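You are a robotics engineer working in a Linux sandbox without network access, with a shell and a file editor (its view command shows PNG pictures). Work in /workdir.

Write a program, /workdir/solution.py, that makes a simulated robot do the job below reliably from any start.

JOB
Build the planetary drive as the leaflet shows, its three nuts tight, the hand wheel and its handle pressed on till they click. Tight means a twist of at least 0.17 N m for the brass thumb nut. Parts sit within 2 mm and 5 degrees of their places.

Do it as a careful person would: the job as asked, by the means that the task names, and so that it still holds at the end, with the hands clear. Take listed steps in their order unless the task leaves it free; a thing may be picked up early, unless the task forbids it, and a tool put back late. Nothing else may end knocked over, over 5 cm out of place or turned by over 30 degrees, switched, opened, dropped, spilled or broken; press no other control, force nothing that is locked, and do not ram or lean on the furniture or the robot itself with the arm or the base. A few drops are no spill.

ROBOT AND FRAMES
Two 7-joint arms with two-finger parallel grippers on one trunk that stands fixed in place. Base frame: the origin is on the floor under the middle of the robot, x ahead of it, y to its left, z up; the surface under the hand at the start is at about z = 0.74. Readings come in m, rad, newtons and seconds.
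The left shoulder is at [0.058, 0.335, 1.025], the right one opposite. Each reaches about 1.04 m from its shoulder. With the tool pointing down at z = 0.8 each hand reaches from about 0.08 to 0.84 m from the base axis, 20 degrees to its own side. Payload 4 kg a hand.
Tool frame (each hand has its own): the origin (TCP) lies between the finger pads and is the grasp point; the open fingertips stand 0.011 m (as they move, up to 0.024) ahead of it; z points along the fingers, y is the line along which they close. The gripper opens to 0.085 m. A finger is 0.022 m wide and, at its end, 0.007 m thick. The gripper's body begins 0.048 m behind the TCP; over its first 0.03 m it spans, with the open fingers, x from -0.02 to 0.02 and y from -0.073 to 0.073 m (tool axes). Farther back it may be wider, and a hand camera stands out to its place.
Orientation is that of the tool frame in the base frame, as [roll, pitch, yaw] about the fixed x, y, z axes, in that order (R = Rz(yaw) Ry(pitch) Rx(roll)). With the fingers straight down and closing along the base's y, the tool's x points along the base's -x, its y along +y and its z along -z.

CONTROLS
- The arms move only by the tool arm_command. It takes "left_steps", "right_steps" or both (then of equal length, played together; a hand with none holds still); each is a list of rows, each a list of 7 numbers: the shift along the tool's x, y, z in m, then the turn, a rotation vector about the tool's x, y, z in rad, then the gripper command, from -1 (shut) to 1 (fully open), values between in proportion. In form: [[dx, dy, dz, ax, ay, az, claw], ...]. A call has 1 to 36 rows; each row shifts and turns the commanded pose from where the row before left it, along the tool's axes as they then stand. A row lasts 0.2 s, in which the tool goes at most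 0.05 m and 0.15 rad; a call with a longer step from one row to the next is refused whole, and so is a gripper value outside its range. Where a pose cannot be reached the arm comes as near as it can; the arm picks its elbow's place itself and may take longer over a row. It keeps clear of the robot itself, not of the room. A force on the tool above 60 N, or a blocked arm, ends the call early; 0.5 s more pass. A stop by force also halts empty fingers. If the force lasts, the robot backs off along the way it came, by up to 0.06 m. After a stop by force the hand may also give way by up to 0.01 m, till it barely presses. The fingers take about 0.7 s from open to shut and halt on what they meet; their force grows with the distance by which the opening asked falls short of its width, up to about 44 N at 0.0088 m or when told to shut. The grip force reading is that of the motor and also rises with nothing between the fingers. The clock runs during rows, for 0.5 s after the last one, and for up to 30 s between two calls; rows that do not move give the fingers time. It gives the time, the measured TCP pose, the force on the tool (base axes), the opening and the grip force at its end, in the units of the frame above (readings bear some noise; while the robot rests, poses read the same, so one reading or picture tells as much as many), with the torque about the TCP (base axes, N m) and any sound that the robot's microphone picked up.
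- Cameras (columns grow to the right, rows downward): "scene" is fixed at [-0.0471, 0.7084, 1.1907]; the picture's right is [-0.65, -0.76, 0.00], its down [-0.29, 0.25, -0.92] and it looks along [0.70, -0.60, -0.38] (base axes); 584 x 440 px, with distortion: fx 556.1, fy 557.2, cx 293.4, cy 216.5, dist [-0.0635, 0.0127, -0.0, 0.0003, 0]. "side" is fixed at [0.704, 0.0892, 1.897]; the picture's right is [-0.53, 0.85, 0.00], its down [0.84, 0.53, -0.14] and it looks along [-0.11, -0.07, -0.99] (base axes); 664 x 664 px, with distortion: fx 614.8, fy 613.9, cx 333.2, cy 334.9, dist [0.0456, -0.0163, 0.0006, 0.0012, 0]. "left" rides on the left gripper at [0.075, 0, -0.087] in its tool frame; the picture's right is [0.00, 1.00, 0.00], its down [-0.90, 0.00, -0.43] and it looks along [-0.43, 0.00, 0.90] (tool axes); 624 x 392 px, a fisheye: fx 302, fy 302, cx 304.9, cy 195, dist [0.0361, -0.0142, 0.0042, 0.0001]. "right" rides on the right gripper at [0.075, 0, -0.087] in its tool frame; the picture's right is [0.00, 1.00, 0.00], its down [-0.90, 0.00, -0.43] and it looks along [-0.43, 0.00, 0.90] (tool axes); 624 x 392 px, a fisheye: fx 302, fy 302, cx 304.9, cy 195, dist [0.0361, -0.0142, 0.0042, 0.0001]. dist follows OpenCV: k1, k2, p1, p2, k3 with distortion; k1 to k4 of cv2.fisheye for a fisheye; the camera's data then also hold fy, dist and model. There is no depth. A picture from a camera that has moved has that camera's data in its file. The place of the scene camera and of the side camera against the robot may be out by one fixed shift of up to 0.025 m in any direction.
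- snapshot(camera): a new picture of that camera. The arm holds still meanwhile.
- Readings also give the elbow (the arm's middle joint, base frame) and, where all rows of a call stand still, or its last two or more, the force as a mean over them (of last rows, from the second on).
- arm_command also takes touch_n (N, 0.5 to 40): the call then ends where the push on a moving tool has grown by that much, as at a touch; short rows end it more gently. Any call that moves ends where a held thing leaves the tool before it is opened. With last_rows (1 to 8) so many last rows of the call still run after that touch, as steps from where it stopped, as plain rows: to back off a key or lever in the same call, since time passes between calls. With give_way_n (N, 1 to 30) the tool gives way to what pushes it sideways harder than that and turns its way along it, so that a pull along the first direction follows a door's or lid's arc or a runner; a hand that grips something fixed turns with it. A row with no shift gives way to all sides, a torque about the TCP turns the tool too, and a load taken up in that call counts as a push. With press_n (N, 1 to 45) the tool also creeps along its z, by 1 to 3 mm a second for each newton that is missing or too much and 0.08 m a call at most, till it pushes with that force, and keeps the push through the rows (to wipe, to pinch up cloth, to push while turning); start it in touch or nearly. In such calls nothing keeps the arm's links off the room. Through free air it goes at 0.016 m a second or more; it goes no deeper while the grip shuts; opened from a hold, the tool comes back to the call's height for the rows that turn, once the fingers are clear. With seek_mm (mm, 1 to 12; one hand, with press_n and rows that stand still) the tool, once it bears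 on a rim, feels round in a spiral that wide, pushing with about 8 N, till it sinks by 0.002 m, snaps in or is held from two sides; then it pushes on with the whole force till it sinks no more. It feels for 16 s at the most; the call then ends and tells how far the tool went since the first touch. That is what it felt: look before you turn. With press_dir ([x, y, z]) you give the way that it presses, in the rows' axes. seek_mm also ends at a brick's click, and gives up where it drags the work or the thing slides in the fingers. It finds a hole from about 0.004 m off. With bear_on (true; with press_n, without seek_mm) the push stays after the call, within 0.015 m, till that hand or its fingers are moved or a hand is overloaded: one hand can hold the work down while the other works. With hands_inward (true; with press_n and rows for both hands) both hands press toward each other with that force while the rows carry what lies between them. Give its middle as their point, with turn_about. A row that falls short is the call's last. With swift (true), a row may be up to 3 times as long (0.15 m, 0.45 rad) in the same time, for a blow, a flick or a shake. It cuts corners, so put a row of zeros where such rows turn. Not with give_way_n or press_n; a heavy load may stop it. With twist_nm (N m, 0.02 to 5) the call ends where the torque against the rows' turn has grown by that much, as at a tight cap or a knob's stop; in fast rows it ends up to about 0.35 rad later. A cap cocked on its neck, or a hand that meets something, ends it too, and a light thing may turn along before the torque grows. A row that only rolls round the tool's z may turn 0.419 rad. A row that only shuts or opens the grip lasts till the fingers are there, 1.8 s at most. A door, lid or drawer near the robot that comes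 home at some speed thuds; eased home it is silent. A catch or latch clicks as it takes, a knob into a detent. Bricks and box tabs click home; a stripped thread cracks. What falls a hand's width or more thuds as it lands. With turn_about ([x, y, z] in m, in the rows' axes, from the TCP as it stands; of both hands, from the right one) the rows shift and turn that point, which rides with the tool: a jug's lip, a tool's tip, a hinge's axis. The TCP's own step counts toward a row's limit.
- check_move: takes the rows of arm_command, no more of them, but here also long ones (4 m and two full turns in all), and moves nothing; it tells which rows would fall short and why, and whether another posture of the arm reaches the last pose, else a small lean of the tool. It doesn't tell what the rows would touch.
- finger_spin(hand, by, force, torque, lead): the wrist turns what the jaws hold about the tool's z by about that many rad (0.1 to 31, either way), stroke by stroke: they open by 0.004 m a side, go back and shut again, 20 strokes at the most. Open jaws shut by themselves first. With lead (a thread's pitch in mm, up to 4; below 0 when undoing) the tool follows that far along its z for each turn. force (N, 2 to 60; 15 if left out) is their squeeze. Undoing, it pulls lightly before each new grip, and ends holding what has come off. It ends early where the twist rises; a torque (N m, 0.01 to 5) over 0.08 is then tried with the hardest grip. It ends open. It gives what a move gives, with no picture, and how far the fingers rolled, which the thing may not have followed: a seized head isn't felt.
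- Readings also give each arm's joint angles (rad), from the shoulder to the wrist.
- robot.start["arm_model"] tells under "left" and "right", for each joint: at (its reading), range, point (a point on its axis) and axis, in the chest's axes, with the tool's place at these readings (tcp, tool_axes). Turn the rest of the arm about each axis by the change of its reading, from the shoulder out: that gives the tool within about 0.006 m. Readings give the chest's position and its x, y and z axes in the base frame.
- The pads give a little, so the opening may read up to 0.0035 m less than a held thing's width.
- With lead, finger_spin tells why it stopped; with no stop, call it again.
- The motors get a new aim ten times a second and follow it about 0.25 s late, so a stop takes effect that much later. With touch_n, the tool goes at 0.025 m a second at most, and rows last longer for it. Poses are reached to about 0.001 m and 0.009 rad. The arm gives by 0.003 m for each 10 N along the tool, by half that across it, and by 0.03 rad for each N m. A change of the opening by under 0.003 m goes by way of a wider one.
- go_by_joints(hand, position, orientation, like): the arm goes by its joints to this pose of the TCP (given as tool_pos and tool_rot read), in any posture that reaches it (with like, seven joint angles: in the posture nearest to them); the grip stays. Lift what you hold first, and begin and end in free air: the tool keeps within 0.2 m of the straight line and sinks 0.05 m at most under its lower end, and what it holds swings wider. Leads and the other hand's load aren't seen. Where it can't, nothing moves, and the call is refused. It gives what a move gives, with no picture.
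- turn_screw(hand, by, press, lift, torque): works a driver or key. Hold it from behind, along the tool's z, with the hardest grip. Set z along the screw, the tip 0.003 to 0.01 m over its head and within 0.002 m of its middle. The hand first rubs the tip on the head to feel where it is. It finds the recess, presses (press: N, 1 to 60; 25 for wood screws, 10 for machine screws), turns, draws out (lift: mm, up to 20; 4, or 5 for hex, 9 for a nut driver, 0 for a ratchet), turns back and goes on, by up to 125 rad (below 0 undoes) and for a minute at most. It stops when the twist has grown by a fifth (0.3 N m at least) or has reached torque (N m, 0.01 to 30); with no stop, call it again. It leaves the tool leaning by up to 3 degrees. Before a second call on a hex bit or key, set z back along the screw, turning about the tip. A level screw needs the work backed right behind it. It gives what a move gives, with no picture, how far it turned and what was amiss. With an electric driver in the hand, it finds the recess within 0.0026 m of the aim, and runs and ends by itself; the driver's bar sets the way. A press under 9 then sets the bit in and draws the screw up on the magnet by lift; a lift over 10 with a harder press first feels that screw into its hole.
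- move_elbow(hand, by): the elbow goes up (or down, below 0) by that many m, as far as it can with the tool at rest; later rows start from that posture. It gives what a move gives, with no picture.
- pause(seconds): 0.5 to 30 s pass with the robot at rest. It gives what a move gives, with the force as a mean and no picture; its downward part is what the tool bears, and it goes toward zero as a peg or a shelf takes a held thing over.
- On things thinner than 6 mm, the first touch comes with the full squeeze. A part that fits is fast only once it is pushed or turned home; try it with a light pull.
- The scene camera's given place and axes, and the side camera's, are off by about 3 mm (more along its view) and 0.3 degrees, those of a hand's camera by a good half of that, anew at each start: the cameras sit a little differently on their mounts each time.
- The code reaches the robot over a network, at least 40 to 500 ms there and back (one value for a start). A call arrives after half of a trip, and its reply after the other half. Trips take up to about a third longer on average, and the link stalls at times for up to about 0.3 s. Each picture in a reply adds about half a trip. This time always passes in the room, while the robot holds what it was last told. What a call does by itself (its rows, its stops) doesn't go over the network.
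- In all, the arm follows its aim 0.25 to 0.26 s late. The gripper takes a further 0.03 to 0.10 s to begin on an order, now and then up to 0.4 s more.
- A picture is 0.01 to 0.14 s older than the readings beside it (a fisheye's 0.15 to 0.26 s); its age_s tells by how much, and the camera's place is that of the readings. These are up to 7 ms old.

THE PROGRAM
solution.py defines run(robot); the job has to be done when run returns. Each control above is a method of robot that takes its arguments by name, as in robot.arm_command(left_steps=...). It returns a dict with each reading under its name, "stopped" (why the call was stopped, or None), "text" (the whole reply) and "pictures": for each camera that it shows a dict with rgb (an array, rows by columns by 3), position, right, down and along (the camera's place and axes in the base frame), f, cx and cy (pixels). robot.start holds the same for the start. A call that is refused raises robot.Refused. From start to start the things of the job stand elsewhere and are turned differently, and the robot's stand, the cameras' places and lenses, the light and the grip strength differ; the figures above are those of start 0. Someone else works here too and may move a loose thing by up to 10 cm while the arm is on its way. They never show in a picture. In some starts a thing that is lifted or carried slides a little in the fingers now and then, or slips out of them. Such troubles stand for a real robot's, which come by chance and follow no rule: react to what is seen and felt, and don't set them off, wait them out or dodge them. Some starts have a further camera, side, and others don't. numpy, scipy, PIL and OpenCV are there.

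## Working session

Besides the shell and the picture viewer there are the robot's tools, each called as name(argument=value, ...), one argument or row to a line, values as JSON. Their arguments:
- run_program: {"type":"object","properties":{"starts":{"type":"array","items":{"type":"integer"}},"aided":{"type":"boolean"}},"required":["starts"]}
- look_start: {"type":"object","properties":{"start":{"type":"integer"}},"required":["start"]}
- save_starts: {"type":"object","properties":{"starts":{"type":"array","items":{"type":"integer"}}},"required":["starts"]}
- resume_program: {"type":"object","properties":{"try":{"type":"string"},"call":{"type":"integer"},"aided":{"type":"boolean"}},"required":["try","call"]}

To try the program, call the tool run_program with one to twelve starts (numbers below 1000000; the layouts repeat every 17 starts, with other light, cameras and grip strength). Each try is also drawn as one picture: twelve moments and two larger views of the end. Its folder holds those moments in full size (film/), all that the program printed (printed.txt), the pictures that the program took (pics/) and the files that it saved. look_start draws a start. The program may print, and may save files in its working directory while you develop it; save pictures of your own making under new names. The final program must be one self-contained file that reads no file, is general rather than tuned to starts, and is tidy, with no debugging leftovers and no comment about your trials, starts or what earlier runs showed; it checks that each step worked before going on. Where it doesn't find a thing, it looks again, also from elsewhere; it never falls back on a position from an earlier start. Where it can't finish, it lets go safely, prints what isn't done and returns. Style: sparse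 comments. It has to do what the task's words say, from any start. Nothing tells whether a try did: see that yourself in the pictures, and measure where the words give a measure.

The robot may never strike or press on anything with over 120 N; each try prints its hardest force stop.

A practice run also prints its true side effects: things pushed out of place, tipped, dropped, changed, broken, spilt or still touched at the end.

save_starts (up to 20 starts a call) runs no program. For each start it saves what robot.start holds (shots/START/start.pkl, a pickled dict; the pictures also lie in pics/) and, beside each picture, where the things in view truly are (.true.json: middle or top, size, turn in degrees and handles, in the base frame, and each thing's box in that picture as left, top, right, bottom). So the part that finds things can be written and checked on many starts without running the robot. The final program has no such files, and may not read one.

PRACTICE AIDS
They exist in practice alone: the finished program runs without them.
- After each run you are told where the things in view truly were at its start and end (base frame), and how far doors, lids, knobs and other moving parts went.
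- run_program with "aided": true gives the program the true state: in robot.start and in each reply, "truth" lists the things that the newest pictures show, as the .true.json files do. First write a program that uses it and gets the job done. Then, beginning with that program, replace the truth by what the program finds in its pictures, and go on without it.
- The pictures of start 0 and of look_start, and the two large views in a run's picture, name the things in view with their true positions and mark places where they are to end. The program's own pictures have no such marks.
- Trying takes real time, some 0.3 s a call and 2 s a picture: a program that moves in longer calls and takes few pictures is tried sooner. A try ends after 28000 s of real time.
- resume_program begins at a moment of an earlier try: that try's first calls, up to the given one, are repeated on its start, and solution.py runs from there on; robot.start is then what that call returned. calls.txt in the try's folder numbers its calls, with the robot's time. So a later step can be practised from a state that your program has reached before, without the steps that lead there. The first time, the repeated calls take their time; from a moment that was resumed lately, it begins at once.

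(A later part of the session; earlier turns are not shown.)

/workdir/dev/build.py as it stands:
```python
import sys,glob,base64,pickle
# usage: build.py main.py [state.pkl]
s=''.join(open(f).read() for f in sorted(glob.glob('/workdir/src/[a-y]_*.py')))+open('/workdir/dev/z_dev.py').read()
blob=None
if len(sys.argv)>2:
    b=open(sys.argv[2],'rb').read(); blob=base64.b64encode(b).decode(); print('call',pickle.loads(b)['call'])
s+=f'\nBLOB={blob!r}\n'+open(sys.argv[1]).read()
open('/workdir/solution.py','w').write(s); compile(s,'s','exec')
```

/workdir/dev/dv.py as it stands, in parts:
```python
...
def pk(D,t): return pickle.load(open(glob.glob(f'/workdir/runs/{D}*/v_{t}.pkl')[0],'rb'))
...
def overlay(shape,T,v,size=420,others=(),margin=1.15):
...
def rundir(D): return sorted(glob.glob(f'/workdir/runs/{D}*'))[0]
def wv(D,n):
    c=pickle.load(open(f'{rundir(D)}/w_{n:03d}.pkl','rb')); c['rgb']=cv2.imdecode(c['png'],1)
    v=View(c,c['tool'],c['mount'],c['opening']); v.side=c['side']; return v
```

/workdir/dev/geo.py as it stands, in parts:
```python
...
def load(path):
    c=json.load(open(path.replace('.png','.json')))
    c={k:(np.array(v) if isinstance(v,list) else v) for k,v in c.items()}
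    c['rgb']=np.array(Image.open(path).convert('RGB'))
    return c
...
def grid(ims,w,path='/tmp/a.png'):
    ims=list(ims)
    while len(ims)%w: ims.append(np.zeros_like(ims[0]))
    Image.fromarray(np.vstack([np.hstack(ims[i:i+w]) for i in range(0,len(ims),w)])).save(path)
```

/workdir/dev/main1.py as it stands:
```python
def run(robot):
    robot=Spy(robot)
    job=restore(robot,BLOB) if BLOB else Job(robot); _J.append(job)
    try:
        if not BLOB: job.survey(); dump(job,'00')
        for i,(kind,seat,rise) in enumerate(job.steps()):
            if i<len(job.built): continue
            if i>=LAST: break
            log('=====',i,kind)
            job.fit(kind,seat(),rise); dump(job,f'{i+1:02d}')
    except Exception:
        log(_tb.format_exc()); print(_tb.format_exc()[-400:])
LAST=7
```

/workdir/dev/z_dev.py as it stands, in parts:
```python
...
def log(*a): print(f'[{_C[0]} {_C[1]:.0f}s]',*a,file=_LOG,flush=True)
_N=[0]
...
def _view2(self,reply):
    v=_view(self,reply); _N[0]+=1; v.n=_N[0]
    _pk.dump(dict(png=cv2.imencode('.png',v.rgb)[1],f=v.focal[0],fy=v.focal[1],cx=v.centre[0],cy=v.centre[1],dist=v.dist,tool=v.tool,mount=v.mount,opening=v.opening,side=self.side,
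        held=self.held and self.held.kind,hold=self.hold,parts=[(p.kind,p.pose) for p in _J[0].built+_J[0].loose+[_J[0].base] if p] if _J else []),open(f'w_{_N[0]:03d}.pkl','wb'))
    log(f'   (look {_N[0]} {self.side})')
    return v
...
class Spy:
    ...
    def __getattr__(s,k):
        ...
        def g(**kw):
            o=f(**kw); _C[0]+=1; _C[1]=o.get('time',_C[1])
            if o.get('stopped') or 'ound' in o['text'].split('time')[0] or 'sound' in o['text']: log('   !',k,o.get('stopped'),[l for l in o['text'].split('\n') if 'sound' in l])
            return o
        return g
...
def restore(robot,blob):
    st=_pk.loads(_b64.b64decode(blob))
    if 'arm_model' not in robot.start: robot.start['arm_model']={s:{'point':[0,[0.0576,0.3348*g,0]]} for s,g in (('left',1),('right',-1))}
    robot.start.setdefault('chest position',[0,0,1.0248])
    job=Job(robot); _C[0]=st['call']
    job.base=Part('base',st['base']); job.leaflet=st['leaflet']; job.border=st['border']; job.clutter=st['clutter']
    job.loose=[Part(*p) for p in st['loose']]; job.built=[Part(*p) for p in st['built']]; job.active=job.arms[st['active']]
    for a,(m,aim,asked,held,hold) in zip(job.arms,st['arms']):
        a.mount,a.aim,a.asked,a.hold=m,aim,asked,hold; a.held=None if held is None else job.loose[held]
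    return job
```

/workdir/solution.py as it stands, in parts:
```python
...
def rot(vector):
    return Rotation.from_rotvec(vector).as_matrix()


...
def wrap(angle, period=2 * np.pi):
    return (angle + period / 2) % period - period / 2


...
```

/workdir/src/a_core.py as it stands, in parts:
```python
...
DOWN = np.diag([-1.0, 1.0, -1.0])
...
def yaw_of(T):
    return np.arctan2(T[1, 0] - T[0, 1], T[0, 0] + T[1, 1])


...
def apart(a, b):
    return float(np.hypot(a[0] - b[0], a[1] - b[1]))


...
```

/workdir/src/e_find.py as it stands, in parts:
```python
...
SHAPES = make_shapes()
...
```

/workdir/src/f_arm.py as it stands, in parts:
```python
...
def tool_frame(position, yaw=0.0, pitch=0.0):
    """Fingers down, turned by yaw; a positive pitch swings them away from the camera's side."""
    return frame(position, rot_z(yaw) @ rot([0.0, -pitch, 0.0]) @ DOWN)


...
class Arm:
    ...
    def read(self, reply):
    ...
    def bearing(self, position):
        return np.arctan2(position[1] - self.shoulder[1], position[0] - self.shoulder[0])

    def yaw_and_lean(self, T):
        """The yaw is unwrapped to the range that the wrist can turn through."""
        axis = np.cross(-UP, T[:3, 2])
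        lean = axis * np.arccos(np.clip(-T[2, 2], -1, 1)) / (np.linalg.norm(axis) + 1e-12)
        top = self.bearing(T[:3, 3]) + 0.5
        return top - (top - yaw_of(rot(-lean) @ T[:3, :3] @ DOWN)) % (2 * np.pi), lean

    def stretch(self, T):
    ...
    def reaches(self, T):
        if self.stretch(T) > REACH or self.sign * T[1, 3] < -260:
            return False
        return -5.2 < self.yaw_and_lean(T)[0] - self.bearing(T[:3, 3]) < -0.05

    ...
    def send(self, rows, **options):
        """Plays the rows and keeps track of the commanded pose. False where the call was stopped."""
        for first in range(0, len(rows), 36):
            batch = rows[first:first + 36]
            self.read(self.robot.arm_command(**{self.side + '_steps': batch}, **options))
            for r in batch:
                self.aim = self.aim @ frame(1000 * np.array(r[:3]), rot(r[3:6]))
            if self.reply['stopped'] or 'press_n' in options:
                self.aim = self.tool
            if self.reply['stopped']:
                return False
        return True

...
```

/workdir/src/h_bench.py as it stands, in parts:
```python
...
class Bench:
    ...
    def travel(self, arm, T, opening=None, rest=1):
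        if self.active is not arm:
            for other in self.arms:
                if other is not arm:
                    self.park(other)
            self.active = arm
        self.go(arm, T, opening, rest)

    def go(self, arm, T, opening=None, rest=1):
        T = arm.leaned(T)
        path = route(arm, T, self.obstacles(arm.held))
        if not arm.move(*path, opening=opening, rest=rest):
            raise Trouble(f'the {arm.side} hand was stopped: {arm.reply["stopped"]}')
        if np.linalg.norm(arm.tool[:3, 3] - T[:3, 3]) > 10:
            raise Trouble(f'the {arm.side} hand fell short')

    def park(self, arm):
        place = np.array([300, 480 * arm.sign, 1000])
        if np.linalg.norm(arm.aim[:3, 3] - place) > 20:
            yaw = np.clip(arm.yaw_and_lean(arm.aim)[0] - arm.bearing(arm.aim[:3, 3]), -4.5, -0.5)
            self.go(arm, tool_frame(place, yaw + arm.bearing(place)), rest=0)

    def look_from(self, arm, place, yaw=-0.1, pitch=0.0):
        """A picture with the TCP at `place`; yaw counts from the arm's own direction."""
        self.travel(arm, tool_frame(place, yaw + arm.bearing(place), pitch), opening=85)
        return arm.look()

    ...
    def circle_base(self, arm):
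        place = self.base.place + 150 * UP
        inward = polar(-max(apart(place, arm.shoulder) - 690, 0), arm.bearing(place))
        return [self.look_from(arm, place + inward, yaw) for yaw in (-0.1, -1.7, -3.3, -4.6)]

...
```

resume_program(
  try="007_start0",
  call=10,
)

```text
start 0: the program ran to its end; ended at 17 s after 2 calls; force stops 0; side effects: none; picture: runs/008_start0/film.png
truly, at the start (base frame, m): ball bearing middle [0.509, -0.032, 0.744], turned 148.0 degrees; ball bearing middle [0.714, -0.407, 0.744], turned -123.0 degrees; pulley carrier middle [0.524, 0.461, 0.758], turned 170.0 degrees; sun carrier middle [0.763, -0.18, 0.761], turned 162.0 degrees; ring gear middle [0.53, 0.215, 0.752], turned -14.0 degrees; planet gear middle [0.553, -0.172, 0.749], turned 59.0 degrees; planet gear middle [0.497, 0.077, 0.749], turned 150.0 degrees; planet gear middle [0.507, -0.287, 0.749], turned 26.0 degrees; ring gear middle [0.726, 0.253, 0.752], turned -69.0 degrees; planet gear middle [0.559, 0.098, 0.749], turned -92.0 degrees; planet gear middle [0.794, 0.051, 0.749], turned 85.0 degrees; planet gear middle [0.568, -0.364, 0.749], turned -60.0 degrees; sun gear middle [0.636, -0.25, 0.765], turned -54.0 degrees; bearing bridge middle [0.66, 0.44, 0.746], turned 94.0 degrees; brass thumb nut middle [0.93, -0.317, 0.747], turned 84.0 degrees; brass thumb nut middle [0.84, -0.241, 0.747], turned -47.0 degrees
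truly, at the end (base frame, m): ball bearing middle [0.509, -0.032, 0.744], turned 148.0 degrees; ball bearing middle [0.714, -0.407, 0.744], turned -123.0 degrees; pulley carrier middle [0.524, 0.461, 0.758], turned 170.0 degrees; sun carrier middle [0.763, -0.18, 0.761], turned 162.0 degrees; ring gear middle [0.53, 0.215, 0.752], turned -14.0 degrees; planet gear middle [0.553, -0.172, 0.749], turned 59.0 degrees; planet gear middle [0.497, 0.077, 0.749], turned 150.0 degrees; planet gear middle [0.507, -0.287, 0.749], turned 26.0 degrees; ring gear middle [0.726, 0.253, 0.752], turned -69.0 degrees; planet gear middle [0.559, 0.098, 0.749], turned -92.0 degrees; planet gear middle [0.794, 0.051, 0.749], turned 85.0 degrees; planet gear middle [0.568, -0.364, 0.749], turned -60.0 degrees; sun gear middle [0.636, -0.25, 0.765], turned -54.0 degrees; bearing bridge middle [0.66, 0.44, 0.746], turned 94.0 degrees; brass thumb nut middle [0.93, -0.317, 0.747], turned 84.0 degrees; brass thumb nut middle [0.84, -0.241, 0.747], turned -47.0 degrees
['stopped', 'text', 'time', 'left_tool_pos', 'left_tool_rot', 'left_force', 'left_mean force', 'left_ft_torque', 'left_grip_width', 'left_grip_force', 'left_joint angles', 'left_elbow', 'right_tool_pos', 'right_tool_rot', 'right_force', 'right_mean force', 'right_ft_torque', 'right_grip_width', 'right_grip_force', 'right_joint angles', 'right_elbow', "left joints allow a turn about the tool's z of", 'chest position', 'chest axes', 'pictures', 'arm_model']
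time: 14.5
left_tool_pos: [0.6608, 0.0419, 0.8889]
left_tool_rot: [-3.14, 0.001, 2.583]
left_force: [0.6, -0.3, -0.3]
left_mean force: [-0.05, -0.28, 0.36]
left_ft_torque: [0.02, -0.01, 0.0]
left_grip_width: 0.0855
left_grip_force: 0.2
left_joint angles: [0.215, 1.127, -0.871, 0.705, 0.763, 1.518, 2.965]
left_elbow: [0.4332, 0.2555, 1.2095]
right_tool_pos: [0.2995, -0.4835, 1.0011]
right_tool_rot: [-3.14, 0.0, 2.103]
right_force: [0.5, 0.1, 0.7]
right_mean force: [0.16, 0.01, -0.12]
right_ft_torque: [-0.03, -0.01, 0.02]
right_grip_width: 0.0851
right_grip_force: 0.1
right_joint angles: [-1.487, 0.04, -0.93, 1.99, 0.037, 1.127, 2.644]
right_elbow: [0.0527, -0.343, 1.4443]
left joints allow a turn about the tool's z of: [0.175, -6.283]
chest position: [-0.0, -0.0002, 1.0248]
chest axes: [[1.0, -0.0001, 0.0], [0.0001, 1.0, 0.0], [0.0, 0.0, 1.0]]
11 [ 0.    0.    0.   -0.    0.    0.14  1.  ]
left hand would fall short: row 3, 4, 5, 6, 7, 8, 9, 10, 11 (row 3: joint 7 at its end (1 is at the shoulder); short by 0.0 m and 0.14 rad; another posture of the arm reaches the last pose)
time: 16.8
left_tool_pos: [0.6602, 0.0417, 0.8888]
left_tool_rot: [3.14, 0.0, 2.342]
left_force: [-0.6, -0.6, -0.2]
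left_ft_torque: [0.0, 0.01, 0.0]
left_grip_width: 0.0855
left_grip_force: 0.1
left_joint angles: [0.169, 1.391, -1.787, 0.702, 1.62, 1.848, 3.058]
left_elbow: [0.4683, 0.2717, 1.1057]
left hand out of reach, approached as far as the arm can: row 3 (row 3: joint 7 at its end (1 is at the shoulder); short by 0.001 m and 0.14 rad)
right_tool_pos: [0.2996, -0.4835, 1.0011]
right_tool_rot: [-3.14, 0.0, 2.103]
right_force: [-0.2, -0.7, 0.4]
right_ft_torque: [0.03, -0.01, 0.0]
right_grip_width: 0.0851
right_grip_force: 0.0
right_joint angles: [-1.487, 0.04, -0.93, 1.99, 0.037, 1.129, 2.644]
right_elbow: [0.0527, -0.343, 1.4443]
left joints allow a turn about the tool's z of: [0.0, -6.109]
chest position: [-0.0, -0.0002, 1.0248]
chest axes: [[1.0, 0.0, 0.0], [0.0, 1.0, 0.0], [0.0,
```

```bash
cd /workdir && cat > /tmp/t.py <<'E'
exec(open('/workdir/dev/dv.py').read())
for s in('left','right'):
  print([round(float(yaw_of(pk('005',f'cal{s}{k}')['R']@DOWN)),2) for k in range(8)])
d=pickle.load(open('shots/0/start.pkl','rb')); print(d['arm_model']['left']['axis'], d['arm_model']['left']['tcp'])
E
python /tmp/t.py; head -24 runs/005_start0/log.txt | cut -c1-150; tail -3 runs/008_start0/printed.txt
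```

```text
[0.0, -0.84, -0.86, -0.86, 1.49, -1.0, -0.0, -0.5]
[0.0, -1.2, -2.4, 2.69, 1.48, -1.01, -0.0, 0.5]
[[0.0, 0.0, -1.0], [-0.4474, 0.8943, 0.0], [0.3091, 0.1546, 0.9384], [0.5817, 0.7499, -0.3152], [0.7608, -0.6386, -0.1154], [0.6429, 0.7659, 0.0001], [0.0001, 0.0001, -1.0]] [0.4164, 0.195, 0.0531]
right go [ 0.35 -0.4   1.  ] err [ 0.5 -1.6  0.8] [ 4. -5.  1.] None 0.0851 [-0.3 -0.5  1.1]
left go [0.6317 0.04   0.9   ] err [ 1.1 -1.8  0.9] [2. 4. 1.] None 0.0855 [ 0.  -0.6  0.3]
left go [0.6517 0.04   0.88  ] err [-0.8  0.9 -0.1] [-2. -3.  1.] None 0.0855 [ 1.  -0.1 -0.7]
left go [0.6517 0.04   0.88  ] err [-0.6  1.5 -0.5] [ -1.  -2. 359.] None 0.0855 [0.5 0.3 0.7]
left go [0.6517 0.04   0.88  ] err [-0.6  1.6 -0.8] [  -5.   -2. 1543.] None 0.0855 [-0.6  0.1  0.5]
left go [0.6517 0.04   0.88  ] err [-0.5  1.7 -0.4] [-6.000e+00  2.000e+00  2.743e+03] None 0.0855 [-0.2 -0.3  0.5]
left go [0.6517 0.04   0.88  ] err [-0.1  0.  -0.3] [ 3. -2.  3.] None 0.0855 [0.  0.3 0.4]
left go [0.6517 0.04   0.88  ] err [ 0.5  0.5 -0.7] [-1. -1. -2.] None 0.0855 [ 0.7  0.4 -0.2]
left go [0.6017 0.04   0.89  ] err [-0.3 -1.5  1.2] [-1. -2.  3.] None 0.0855 [0.4 0.  0.1]
left go [0.5917 0.04   0.85  ] err [-1.   1.7 -1. ] [ 0.  7. -0.] None 0.0855 [-0.5  0.   0.6]
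left go [0.6117 0.04   0.88  ] err [ 0.4 -0.8  0.8] [-1. -0. -2.] None 0.0855 [ 0.4 -0.1 -0.2]
left go [0.45 0.25 1.  ] err [ 1.   0.5 -1.5] [-4. -5. -2.] None 0.0855 [ 0.3 -0.7  0. ]
left go [0.35 0.4  1.  ] err [-2.1 -0.3  3.1] [0. 0. 6.] None 0.0855 [-0.5  0.4  0.3]
right go [0.6317 0.04   0.9   ] err [ 0.1  2.9 -2.2] [-2.  2. -2.] None 0.0851 [ 0.1 -0.6 -0.1]
right go [0.6517 0.04   0.88  ] err [-1.1 -0.5 -1.5] [-2.  4.  1.] None 0.0851 [-0.6 -0.1 -0.7]
right go [0.6517 0.04   0.88  ] err [-0.2 -1.1  0.4] [-3. -1.  4.] None 0.0851 [ 0.4  0.2 -0.8]
right go [0.6517 0.04   0.88  ] err [-0.1  0.4  1.2] [ 3. -1. -5.] None 0.0851 [ 0.4  0.8 -0.4]
right go [0.6517 0.04   0.88  ] err [0.2 0.4 0.2] [-2.  3.  2.] None 0.0851 [ 0.3 -0.7  0.8]
right go [0.6517 0.04   0.88  ] err [ 0.7  0.4 -0.2] [ 1. -7. -2.] None 0.0851 [ 1.3 -0.3 -0.2]
right go [0.6517 0.04   0.88  ] err [0.6 0.4 0.4] [-2.  1.  5.] None 0.0851 [0.  0.8 0.7]
right go [0.6017 0.04   0.89  ] err [-0.6 -0.2 -0.4] [-4.  1. -6.] None 0.0851 [-0.4  0.1  0.6]
right go [0.5917 0.04   0.85  ] err [ 0.  -0.5  1.9] [ 3.  1. -0.] None 0.0851 [ 0.  -0.2 -1. ]
right go [0.6117 0.04   0.88  ] err [ 0.8 -0.5 -3.1] [ 2. -1. -2.] None 0.0851 [-0.3  0.   0. ]
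right go [ 0.45 -0.25  1.  ] err [-0.4  0.5  4.8] [ 6. -7. -0.] None 0.0851 [ 0.4 -0.3  0.8]
left joints allow a turn about the tool's z of: [0.0, -6.109]
chest position: [-0.0, -0.0002, 1.0248]
chest axes: [[1.0, 0.0, 0.0], [0.0, 1.0, 0.0], [0.0, 
```

```bash
cd /workdir && cat > /tmp/t.py <<'E'
import pickle,numpy as np
for s in (0,1,5):
  d=pickle.load(open(f'shots/{s}/start.pkl','rb'))
  for k in ('left','right'):
    m=d['arm_model'][k]; print(s,k,np.round(m['at'],2),np.round(m['range'],2).tolist(),m['axis'][6],d[k+'_tool_pos'],d[k+'_tool_rot'])
print(d['text'][-600:])
E
python /tmp/t.py; cat runs/006_start17/log.txt | grep -v look; grep -n "joint" runs/00[2-5]*/log.txt | head -20; cat runs/004_start0/log.txt | head -40 | cut -c1-200
```

```text
0 left [-0.46  0.35 -1.15  1.54  0.32  1.46  2.44] [[-3.05, 3.05], [-2.2, 2.2], [-3.05, 3.05], [0.03, 2.53], [-3.05, 3.05], [-2.04, 2.04], [-3.05, 3.05]] [0.0001, 0.0001, -1.0] [0.4165, 0.1951, 1.0779] [-3.141, 0.0, -3.141]
0 right [-0.46  0.52 -1.13  1.39  0.47  1.51  2.5 ] [[-3.05, 3.05], [-2.2, 2.2], [-3.05, 3.05], [0.03, 2.53], [-3.05, 3.05], [-2.04, 2.04], [-3.05, 3.05]] [-0.0008, -0.0005, 1.0] [0.4892, -0.2365, 1.0678] [-3.142, 0.0, 3.142]
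1 left [-0.03  0.31 -0.64  1.51  0.19  1.38  2.52] [[-3.05, 3.05], [-2.2, 2.2], [-3.05, 3.05], [0.03, 2.53], [-3.05, 3.05], [-2.04, 2.04], [-3.05, 3.05]] [0.0, -0.0001, -1.0] [0.4329, 0.1545, 1.0579] [3.141, 0.0, 3.141]
1 right [-0.4   0.32 -1.04  1.55  0.28  1.43  2.48] [[-3.05, 3.05], [-2.2, 2.2], [-3.05, 3.05], [0.03, 2.53], [-3.05, 3.05], [-2.04, 2.04], [-3.05, 3.05]] [-0.0012, -0.001, 1.0] [0.4179, -0.1929, 1.0742] [3.14, 0.002, 3.142]
5 left [ 0.18  0.36 -0.5   1.35  0.17  1.48  2.47] [[-3.05, 3.05], [-2.2, 2.2], [-3.05, 3.05], [0.03, 2.53], [-3.05, 3.05], [-2.04, 2.04], [-3.05, 3.05]] [0.0001, 0.0, -1.0] [0.4462, 0.1105, 1.0813] [3.142, 0.0, -3.141]
5 right [-0.4   0.32 -1.04  1.53  0.28  1.45  2.49] [[-3.05, 3.05], [-2.2, 2.2], [-3.05, 3.05], [0.03, 2.53], [-3.05, 3.05], [-2.04, 2.04], [-3.05, 3.05]] [-0.0011, -0.001, 1.0] [0.4179, -0.1919, 1.0814] [3.14, 0.002, 3.141]
 0.1, -0.4]
left_ft_torque: [0.02, 0.0, -0.01]
left_grip_width: 0.0852
left_grip_force: 0.0
left_joint angles: [0.183, 0.361, -0.496, 1.346, 0.169, 1.477, 2.475]
left_elbow: [0.2049, 0.308, 1.4184]
right_tool_pos: [0.4179, -0.1919, 1.0814]
right_tool_rot: [3.14, 0.002, 3.141]
right_force: [0.3, -0.7, 0.8]
right_ft_torque: [0.01, -0.03, -0.03]
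right_grip_width: 0.0852
right_grip_force: 0.0
right_joint angles: [-0.398, 0.319, -1.04, 1.527, 0.276, 1.452, 2.489]
right_elbow: [0.1728, -0.3854, 1.4275]
chest position: [0.0, 0.0, 1.0247]
chest axes: [[1.0, 0.0, 0.0], [0.0, 1.0, 0.0], [0.0, 0.0, 1.0]]
[-3.5  1.2  1.4] [-0.62, 0.239, -0.841, 1.97, 0.211, 1.018, 2.822]
[0.9 1.6 0.1] [-0.391, 0.565, -0.726, 1.52, 0.431, 1.117, 2.728]
[-0.9 -0.5  0.1] [-0.305, 0.665, -0.654, 1.361, 0.592, 0.887, 2.679]
[ 0.8  0.6 -1.3] [-0.436, 0.344, -0.972, 1.916, 0.326, 1.049, 2.468]
[ 3.  -0.9  0.2] [-0.258, 0.628, -0.826, 1.468, 0.534, 1.178, 2.499]
[ 1.3 -1.3 -0.8] [-0.18, 0.717, -0.731, 1.306, 0.724, 0.967, 2.477]cat: runs/004_start0/log.txt: No such file or directory
```

```bash
cd /workdir
python - <<'E'
s=open('src/f_arm.py').read()
s=s.replace("""        top = self.bearing(T[:3, 3]) + 0.5
        return top - (top - yaw_of(rot(-lean) @ T[:3, :3] @ DOWN)) % (2 * np.pi), lean
""","""        middle = self.bearing(T[:3, 3]) + 2.65 * self.sign
        return middle + wrap(yaw_of(rot(-lean) @ T[:3, :3] @ DOWN) - middle), lean

    def wound(self, T):
        \"\"\"How far the wrist is turned from the end of its range that points the tool straight ahead.\"\"\"
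        return self.sign * (self.yaw_and_lean(T)[0] - self.bearing(T[:3, 3]))

    def facing(self, place, wound, pitch=0.0):
        return tool_frame(place, self.bearing(place) + self.sign * wound, pitch)
""")
s=s.replace("return -5.2 < self.yaw_and_lean(T)[0] - self.bearing(T[:3, 3]) < -0.05","return 0.05 < self.wound(T) < 5.25")
s=s.replace("""            if self.reply['stopped'] or 'press_n' in options:
                self.aim = self.tool
            if self.reply['stopped']:
                return False
""","""            stopped = self.reply['stopped'] or 'out of reach' in self.reply['text']
            if stopped or 'press_n' in options:
                self.aim = self.tool
            if stopped:
                return False
""")
open('src/f_arm.py','w').write(s)
s=open('src/h_bench.py').read()
s=s.replace("""            yaw = np.clip(arm.yaw_and_lean(arm.aim)[0] - arm.bearing(arm.aim[:3, 3]), -4.5, -0.5)
            self.go(arm, tool_frame(place, yaw + arm.bearing(place)), rest=0)
""","""            self.go(arm, arm.facing(place, np.clip(arm.wound(arm.aim), 0.5, 4.0)), rest=0)
""")
s=s.replace("""    def look_from(self, arm, place, yaw=-0.1, pitch=0.0):
        \"\"\"A picture with the TCP at `place`; yaw counts from the arm's own direction.\"\"\"
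        self.travel(arm, tool_frame(place, yaw + arm.bearing(place), pitch), opening=85)
""","""    def look_from(self, arm, place, wound=0.1, pitch=0.0):
        self.travel(arm, arm.facing(place, wound, pitch), opening=85)
""")
s=s.replace("place + inward, yaw) for yaw in (-0.1, -1.7, -3.3, -4.6)]","place + inward, wound) for wound in (0.1, 1.7, 3.2, 4.6)]")
open('src/h_bench.py','w').write(s)
s=open('dev/z_dev.py').read()
s=s.replace("""            if o.get('stopped') or 'ound' in o['text'].split('time')[0] or 'sound' in o['text']: log('   !',k,o.get('stopped'),[l for l in o['text'].split('\\n') if 'sound' in l])""",
"""            extra=[l for l in o['text'].split('\\n') if not l.startswith(('time:','left_','right_','chest ')) and 'joints allow' not in l and k!='snapshot']
            if o.get('stopped') or extra: log('   !',k,o.get('stopped'),extra)""")
s=s.replace("""    log(f'   (look {_N[0]} {self.side})')""","""    log(f'   (look {_N[0]} {self.side})',np.round(reply.get(self.side+'_joint angles',[0]),1))""")
s=s.replace("""    if 'arm_model' not in robot.start: robot.start['arm_model']={s:{'point':[0,[0.0576,0.3348*g,0]]} for s,g in (('left',1),('right',-1))}
    robot.start.setdefault('chest position',[0,0,1.0248])
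""","")
open('dev/z_dev.py','w').write(s)
E
python dev/build.py dev/main1.py
```

```text
(no output)
```

run_program(
  starts=[0],
)

```text
start 0: the program ran to its end; ended at 203 s after 129 calls; force stops 0; side effects: none; picture: runs/009_start0/film.png
truly, at the start (base frame, m): ball bearing middle [0.509, -0.032, 0.744], turned 148.0 degrees; ball bearing middle [0.714, -0.407, 0.744], turned -123.0 degrees; pulley carrier middle [0.524, 0.461, 0.758], turned 170.0 degrees; sun carrier middle [0.763, -0.18, 0.761], turned 162.0 degrees; ring gear middle [0.53, 0.215, 0.752], turned -14.0 degrees; planet gear middle [0.553, -0.172, 0.749], turned 59.0 degrees; planet gear middle [0.497, 0.077, 0.749], turned 150.0 degrees; planet gear middle [0.507, -0.287, 0.749], turned 26.0 degrees; ring gear middle [0.726, 0.253, 0.752], turned -69.0 degrees; planet gear middle [0.559, 0.098, 0.749], turned -92.0 degrees; planet gear middle [0.794, 0.051, 0.749], turned 85.0 degrees; planet gear middle [0.568, -0.364, 0.749], turned -60.0 degrees; sun gear middle [0.636, -0.25, 0.765], turned -54.0 degrees; bearing bridge middle [0.66, 0.44, 0.746], turned 94.0 degrees; brass thumb nut middle [0.93, -0.317, 0.747], turned 84.0 degrees; brass thumb nut middle [0.84, -0.241, 0.747], turned -47.0 degrees
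truly, at the end (base frame, m): ball bearing middle [0.665, 0.04, 0.753], turned 148.0 degrees; ball bearing middle [0.714, -0.407, 0.744], turned -123.0 degrees; pulley carrier middle [0.668, 0.047, 0.769], turned 158.0 degrees; sun carrier middle [0.763, -0.18, 0.761], turned 162.0 degrees; ring gear middle [0.53, 0.215, 0.752], turned -14.0 degrees; planet gear middle [0.63, -0.057, 0.761], turned 24.0 degrees; planet gear middle [0.677, 0.068, 0.779], turned 150.0 degrees; planet gear middle [0.507, -0.287, 0.749], turned 26.0 degrees; ring gear middle [0.673, 0.04, 0.783], turned -90.0 degrees; planet gear middle [0.636, 0.036, 0.779], turned -64.0 degrees; planet gear middle [0.794, 0.051, 0.749], turned 85.0 degrees; planet gear middle [0.568, -0.364, 0.749], turned -60.0 degrees; sun gear middle [0.636, -0.25, 0.765], turned -54.0 degrees; bearing bridge middle [0.66, 0.44, 0.746], turned 94.0 degrees; brass thumb nut middle [0.93, -0.317, 0.747], turned 84.0 degrees; brass thumb nut middle [0.84, -0.241, 0.747], turned -47.0 degrees
^^^^^^^^^^^^^^^^^^^^
  File "solution.py", line 897, in travel
    self.go(arm, T, opening, rest)
    ~~~~~~~^^^^^^^^^^^^^^^^^^^^^^^
  File "solution.py", line 903, in go
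    raise Trouble(f'the {arm.side} hand was stopped: {arm.reply["stopped"]}')
<run_path>.Trouble: the left hand was stopped: stopped in row 12 (left hand): the held thing left the tool; the commanded pose is now the measured one
```

```bash
cd /workdir; cut -c1-260 runs/009_start0/log.txt | grep -v "^  " 
```

```text
[0 0s]    (look 1 left) [-0.5  0.4 -1.1  1.5  0.3  1.5  2.4]
[0 0s]    (look 2 right) [-0.5  0.5 -1.1  1.4  0.5  1.5  2.5]
[3 5s]    (look 3 left) [0]
[3 5s] base 0.41(661,39)
[5 8s]    (look 4 left) [0]
[7 10s]    (look 5 left) [0]
[9 12s]    (look 6 left) [0]
[11 15s]    (look 7 left) [0]
[13 18s]    (look 8 left) [0]
[15 22s]    (look 9 left) [0]
[17 25s]    (look 10 left) [0]
[20 32s]    (look 11 right) [0]
[22 34s]    (look 12 right) [0]
[24 36s]    (look 13 right) [0]
[26 39s]    (look 14 right) [0]
[28 42s]    (look 15 right) [0]
[30 46s]    (look 16 right) [0]
[32 49s]    (look 17 right) [0]
[32 49s] base [664.94  40.13 740.01] 0.0009816441756727915 0.6509181735317209
[32 49s] [-0.78  0.69 -0.23] [ 0.1 -5.6 -1.3]
[32 49s] [-1.54 -0.26 -0.33] [-2.8 -4.4 -1.8]
[32 49s] ring 0.66(718,250) 0.67(528,206)
[32 49s] bridge 0.71(675,441)
[32 49s] sun carrier 0.59(760,-187)
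[32 49s] planet 0.67(793,51) 0.70(497,77) 0.66(553,-172) 0.67(559,98) 0.64(568,-364) 0.63(507,-287)
[32 49s] sun 0.61(636,-250)
[32 49s] handle 0.66(703,-104)
[32 49s] nut 0.76(839,-241) 0.73(440,-50) 0.73(931,-317)
[32 49s] wheel 0.16(938,250) 0.05(624,-76) 0.01(640,472) 0.10(1015,269) 0.01(445,444)
[32 49s] pulley carrier 0.62(523,453)
[32 49s] bearing 0.81(509,-32) 0.60(714,-407) 0.08(622,-97) 0.02(639,-66) 0.01(615,-57) 0.00(288,176)
[32 49s] STATE 00 call 32
[32 49s] ===== 0 bearing
[32 49s] direct [np.float64(1.7), np.float64(1.7)]
[32 49s] pick bearing right [509. -32. 740.] yaw -4.19 lean 0
[34 63s]    (look 18 right) [0]
[34 63s]   seen [-0.5 -0.2  0. ] score 0.73 colour 1.00
[40 70s]   gripped 26.1 err [-0.9 -0.6 -0. ] F [ 0.2 -1.1  1.2]
[43 73s]    (look 19 right) [0]
[43 73s]   hold fixed [-0.34  0.18  0.  ] [0. 0. 0.] score 0.60
[43 73s]   hold free [ 0.42  0.16 -1.13] [-0.  -1.6  0. ] score 0.64
[44 75s]   over seat: yaw -4.19 lean 0 miss 0.27 [-0.06 -0.27 12.58] rot [ 0.1 -0.1 -0.1] F [ 0.1  0.4 -0.1] M [-0.01  0.03 -0.03] w 26.1
[45 76s]   lowered [ 0.44 -0.07  0.08] rot [ 0.1 -0.1 -0.1] F [-3.2 -1.4  6.1] M [-0.06  0.11 -0.02] w 26.1 None
[49 81s]    (look 20 right) [0]
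[49 81s]   built bearing [0.41 0.28 0.17] yaw 0.0 score 0.77
[49 81s] STATE 01 call 49
[49 81s] ===== 1 pulley carrier
[49 81s] direct [np.float64(1.7)]
[49 81s] pick pulley carrier left [523. 453. 740.] yaw 4.53 lean 0
[52 88s]    (look 21 left) [0]
[52 88s]   seen [0.2 0.2 0. ] score 0.59 colour 1.00
[56 93s]   gripped 9.8 err [1.7 0.2 0.8] F [ 0.5 -1.  -0.7]
[59 98s]    (look 22 left) [0]
[59 98s]   hold fixed [-0.32  0.22  0.  ] [ 0.   0.  -1.6] score 0.35
[59 98s]   hold free [-0.69  0.19  0.6 ] [-0.  -0.2 -1.6] score 0.36
[64 103s]   over seat: yaw 4.21 lean 0 miss 0.17 [0.15 0.08 8.59] rot [0.3 0.1 0.2] F [ 0.3 -0.1 -0.4] M [0.01 0.   0.02] w 9.8
[65 104s]   lowered [ 1.19 -0.15 -1.2 ] rot [0.1 0.1 0.2] F [ 0.3 -0.8  2.6] M [-0.05  0.02 -0.04] w 9.8 None
[69 109s]    (look 23 left) [0]
[69 109s]   built pulley carrier [ 0.48 -0.37 -1.64] yaw 7.7 score 0.62
[69 109s] STATE 02 call 69
[69 109s] ===== 2 ring
[69 109s] direct [np.float64(2.7), np.float64(2.2)]
[69 109s] pick ring left [718. 250. 740.] yaw 4.04 lean 0
[71 111s]    (look 24 left) [0]
[71 111s]   seen [-0.2 -0.2  0. ] score 0.71 colour 1.00
[75 116s]   gripped 17.2 err [ 0.3  0.4 -1.1] F [ 0.8 -0.7 -0.3]
[78 120s]    (look 25 left) [0]
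[78 120s]   hold fixed [-0.51  0.24  0.  ] [0.  0.  0.1] score 0.73
[78 120s]   hold free [-0.59  0.07  0.35] [ 0.  -0.2  0.1] score 0.77
[83 124s]   over seat: yaw 3.66 lean 0 miss 0.17 [ 0.03  0.1  67.72] rot [-0.4  0.2  0.1] F [ 0.3 -0.5  0.3] M [0.03 0.03 0.  ] w 17.2
[84 128s]    ! arm_command stopped in row 2 (left hand): the force on the tool changed by as much as was asked; the commanded pose now lies on the row's line, as far along as the tool got ["stopped in row 2 (left hand): the force on the tool changed by as much
[84 128s]   lowered [ 0.48 -0.13  0.62] rot [-0.4  0.1 -0.1] F [-1.1  1.   2.3] M [ 0.07  0.08 -0.08] w 17.2 stopped in row 2 (left hand): the force on the tool changed by as much as was asked; the commanded pose now lies on the row's line, as far along as the
[88 133s]    (look 26 left) [0]
[88 133s]   built ring [ 0.64 -0.24  0.38] yaw -0.0 score 0.72
[88 133s]   built pulley carrier [ 0.63 -0.48 -1.3 ] yaw 0.2 score 0.64
[88 133s] STATE 03 call 88
[88 133s] ===== 3 planet
[88 133s] direct [np.float64(5.8), np.float64(5.8), np.float64(6.5), np.float64(5.8), np.float64(7.8), np.float64(7.8)]
[88 133s] pick planet left [497.  77. 740.] yaw 3.41 lean 9
[90 143s]    (look 27 left) [0]
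[90 143s]   seen [-0.1  0.1  0. ] score 0.56 colour 1.00
[94 148s]   gripped 16.2 err [-0.3 -0.4  1.5] F [0.7 1.1 0.3]
[97 151s]    (look 28 left) [0]
[97 151s]   hold fixed [0.58 0.11 0.  ] [ 0.   0.  -0.5] score 0.49
[97 151s]   hold free [0.47 0.14 0.57] [ 0.   0.7 -0.4] score 0.49
[100 154s]   over seat: yaw 3.41 lean 9 miss 0.44 [ 0.35  0.27 18.79] rot [ 0.  -0.   0.2] F [-0.5 -0.4 -0.2] M [ 0.03  0.01 -0.01] w 16.2
[101 156s]   lowered [-0.03  0.3  -1.01] rot [-0.1 -0.   0.3] F [-0.1  1.   3.1] M [-0.04  0.06  0.02] w 16.2 None
[105 160s]    (look 29 left) [0]
[105 160s]   built planet [-0.53 -0.32 -0.29] yaw -0.1 score 0.63
[105 160s]   built pulley carrier [ 0.17 -0.61 -1.51] yaw 0.8 score 0.62
[105 160s] STATE 04 call 105
[105 160s] ===== 4 planet
[105 160s] direct [np.float64(4.5), np.float64(5.7), np.float64(4.5), np.float64(7.4), np.float64(7.4)]
[105 160s] pick planet left [559.  98. 740.] yaw 3.38 lean 9
[107 170s]    (look 30 left) [0]
[107 170s]   seen [-0.2 -0.   0. ] score 0.62 colour 0.99
[111 175s]   gripped 14.9 err [-0.8 -1.   0.4] F [ 0.1 -0.5  0.2]
[114 178s]    (look 31 left) [0]
[114 178s]   hold fixed [0.38 0.11 0.  ] [ 0.   0.  -1.4] score 0.59
[114 178s]   hold free [-0.13  0.13  0.61] [ 0.  -0.  -1.4] score 0.62
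[116 180s]   over seat: yaw 3.89 lean 9 miss 0.33 [ 0.29 -0.16 19.19] rot [-0.1 -0.2  0.1] F [ 0.5 -0.1  0.2] M [-0.02  0.    0.  ] w 14.9
[117 182s]   lowered [-0.46  0.09 -1.61] rot [-0.2 -0.2  0.1] F [-1.4  0.7  4.8] M [0.01 0.01 0.  ] w 14.9 None
[121 187s]    (look 32 left) [0]
[121 187s]   built planet [ 0.21  0.79 -0.43] yaw -0.7 score 0.60
[121 187s]   built pulley carrier [ 0.51 -0.86 -1.88] yaw -2.6 score 0.59
[121 187s] STATE 05 call 121
[121 187s] ===== 5 planet
[121 187s] direct [np.float64(5.9), np.float64(5.6), np.float64(6.9), np.float64(6.9)]
[121 187s] pick planet left [ 553. -172.  740.] yaw 3.65 lean 6
[123 194s]    (look 33 left) [0]
[123 194s]   seen [ 0.1 -0.3  0. ] score 0.60 colour 0.99
[127 199s]   gripped 15.1 err [-1.2  0.4 -0.7] F [-0.6 -0.4  1.2]
[129 203s]    ! arm_command stopped in row 12 (left hand): the held thing left the tool; the commanded pose is now the measured one ['heard: thud', 'stopped in row 12 (left hand): the held thing left the tool; the commanded pose is now the measured one']
[129 203s] Traceback (most recent call last):
<run_path>.Trouble: the left hand was stopped: stopped in row 12 (left hand): the held thing left the tool; the commanded pose is now the measured one
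```

View /workdir/runs/009_start0/film.png

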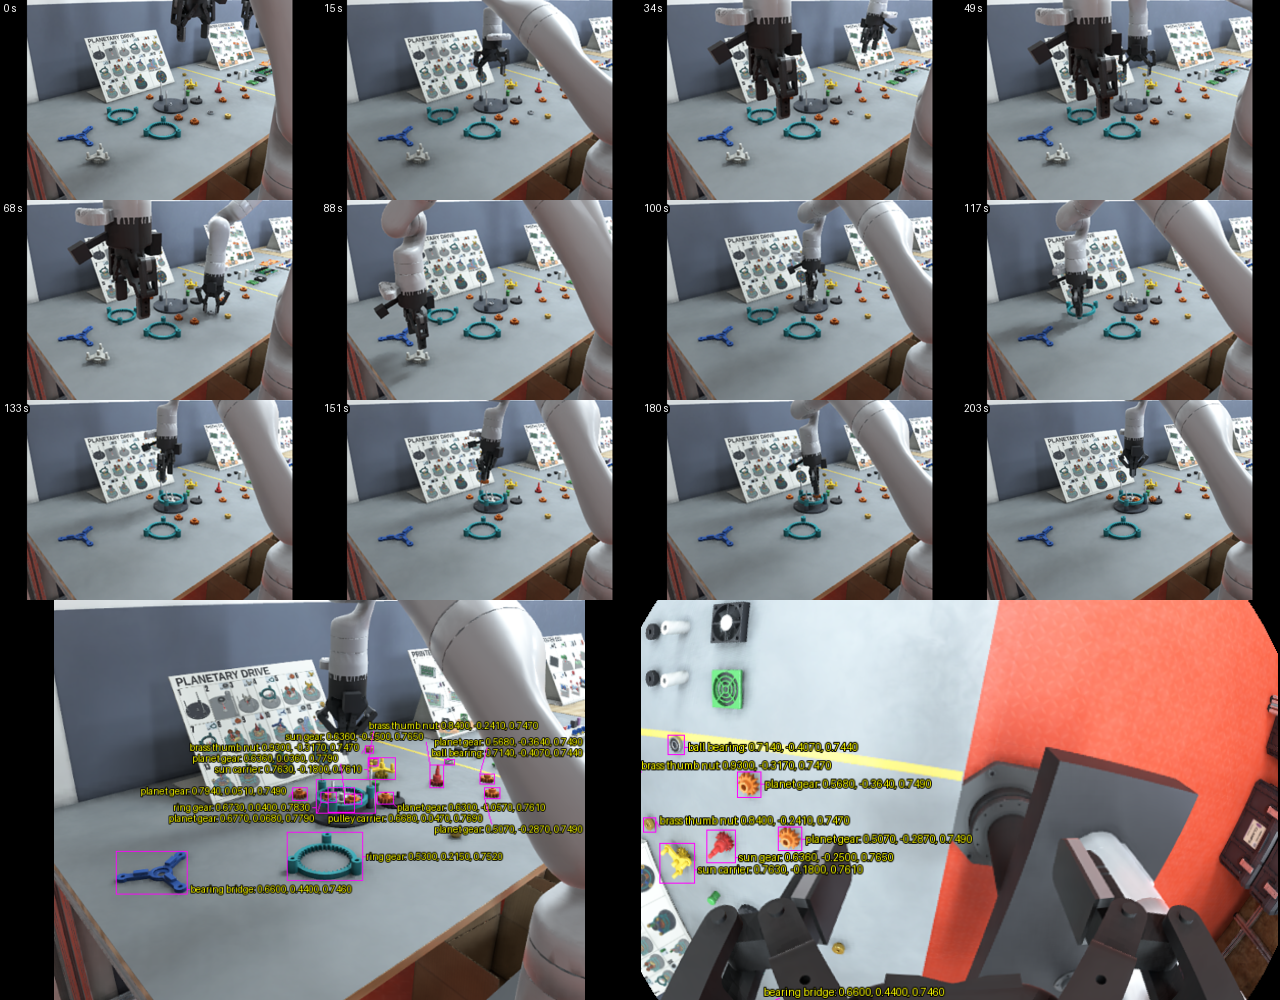

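```bash
cd /workdir && cat >> dev/dv.py <<'E'
def wraw(D,n): return pickle.load(open(f'{rundir(D)}/w_{n:03d}.pkl','rb'))
def show(D,n,kind=None,size=460,T=None,margin=1.25):
    v=wv(D,n); c=wraw(D,n)
    if kind is None and c['held']: kind,T=c['held'],v.tool@c['hold']
    elif T is None:
        ps=[p for k,p in c['parts'] if k==kind]; T=min(ps,key=lambda p:apart(p[:3,3],v.tool[:3,3]))
    im=overlay(SHAPES[kind],T,v,size,margin=margin); cv2.putText(im,f'{n} {kind}',(4,16),0,0.55,(255,255,0),1); return im
E
cat > /tmp/t.py <<'E'
exec(open('/workdir/dev/dv.py').read())
grid([show('009',19),show('009',21,'pulley carrier'),show('009',22),show('009',23,'pulley carrier'),show('009',25),show('009',28),show('009',32,'base'),show('009',18,'bearing',margin=3)],4)
E
python /tmp/t.py
```

```text
(no output)
```

View /tmp/a.png

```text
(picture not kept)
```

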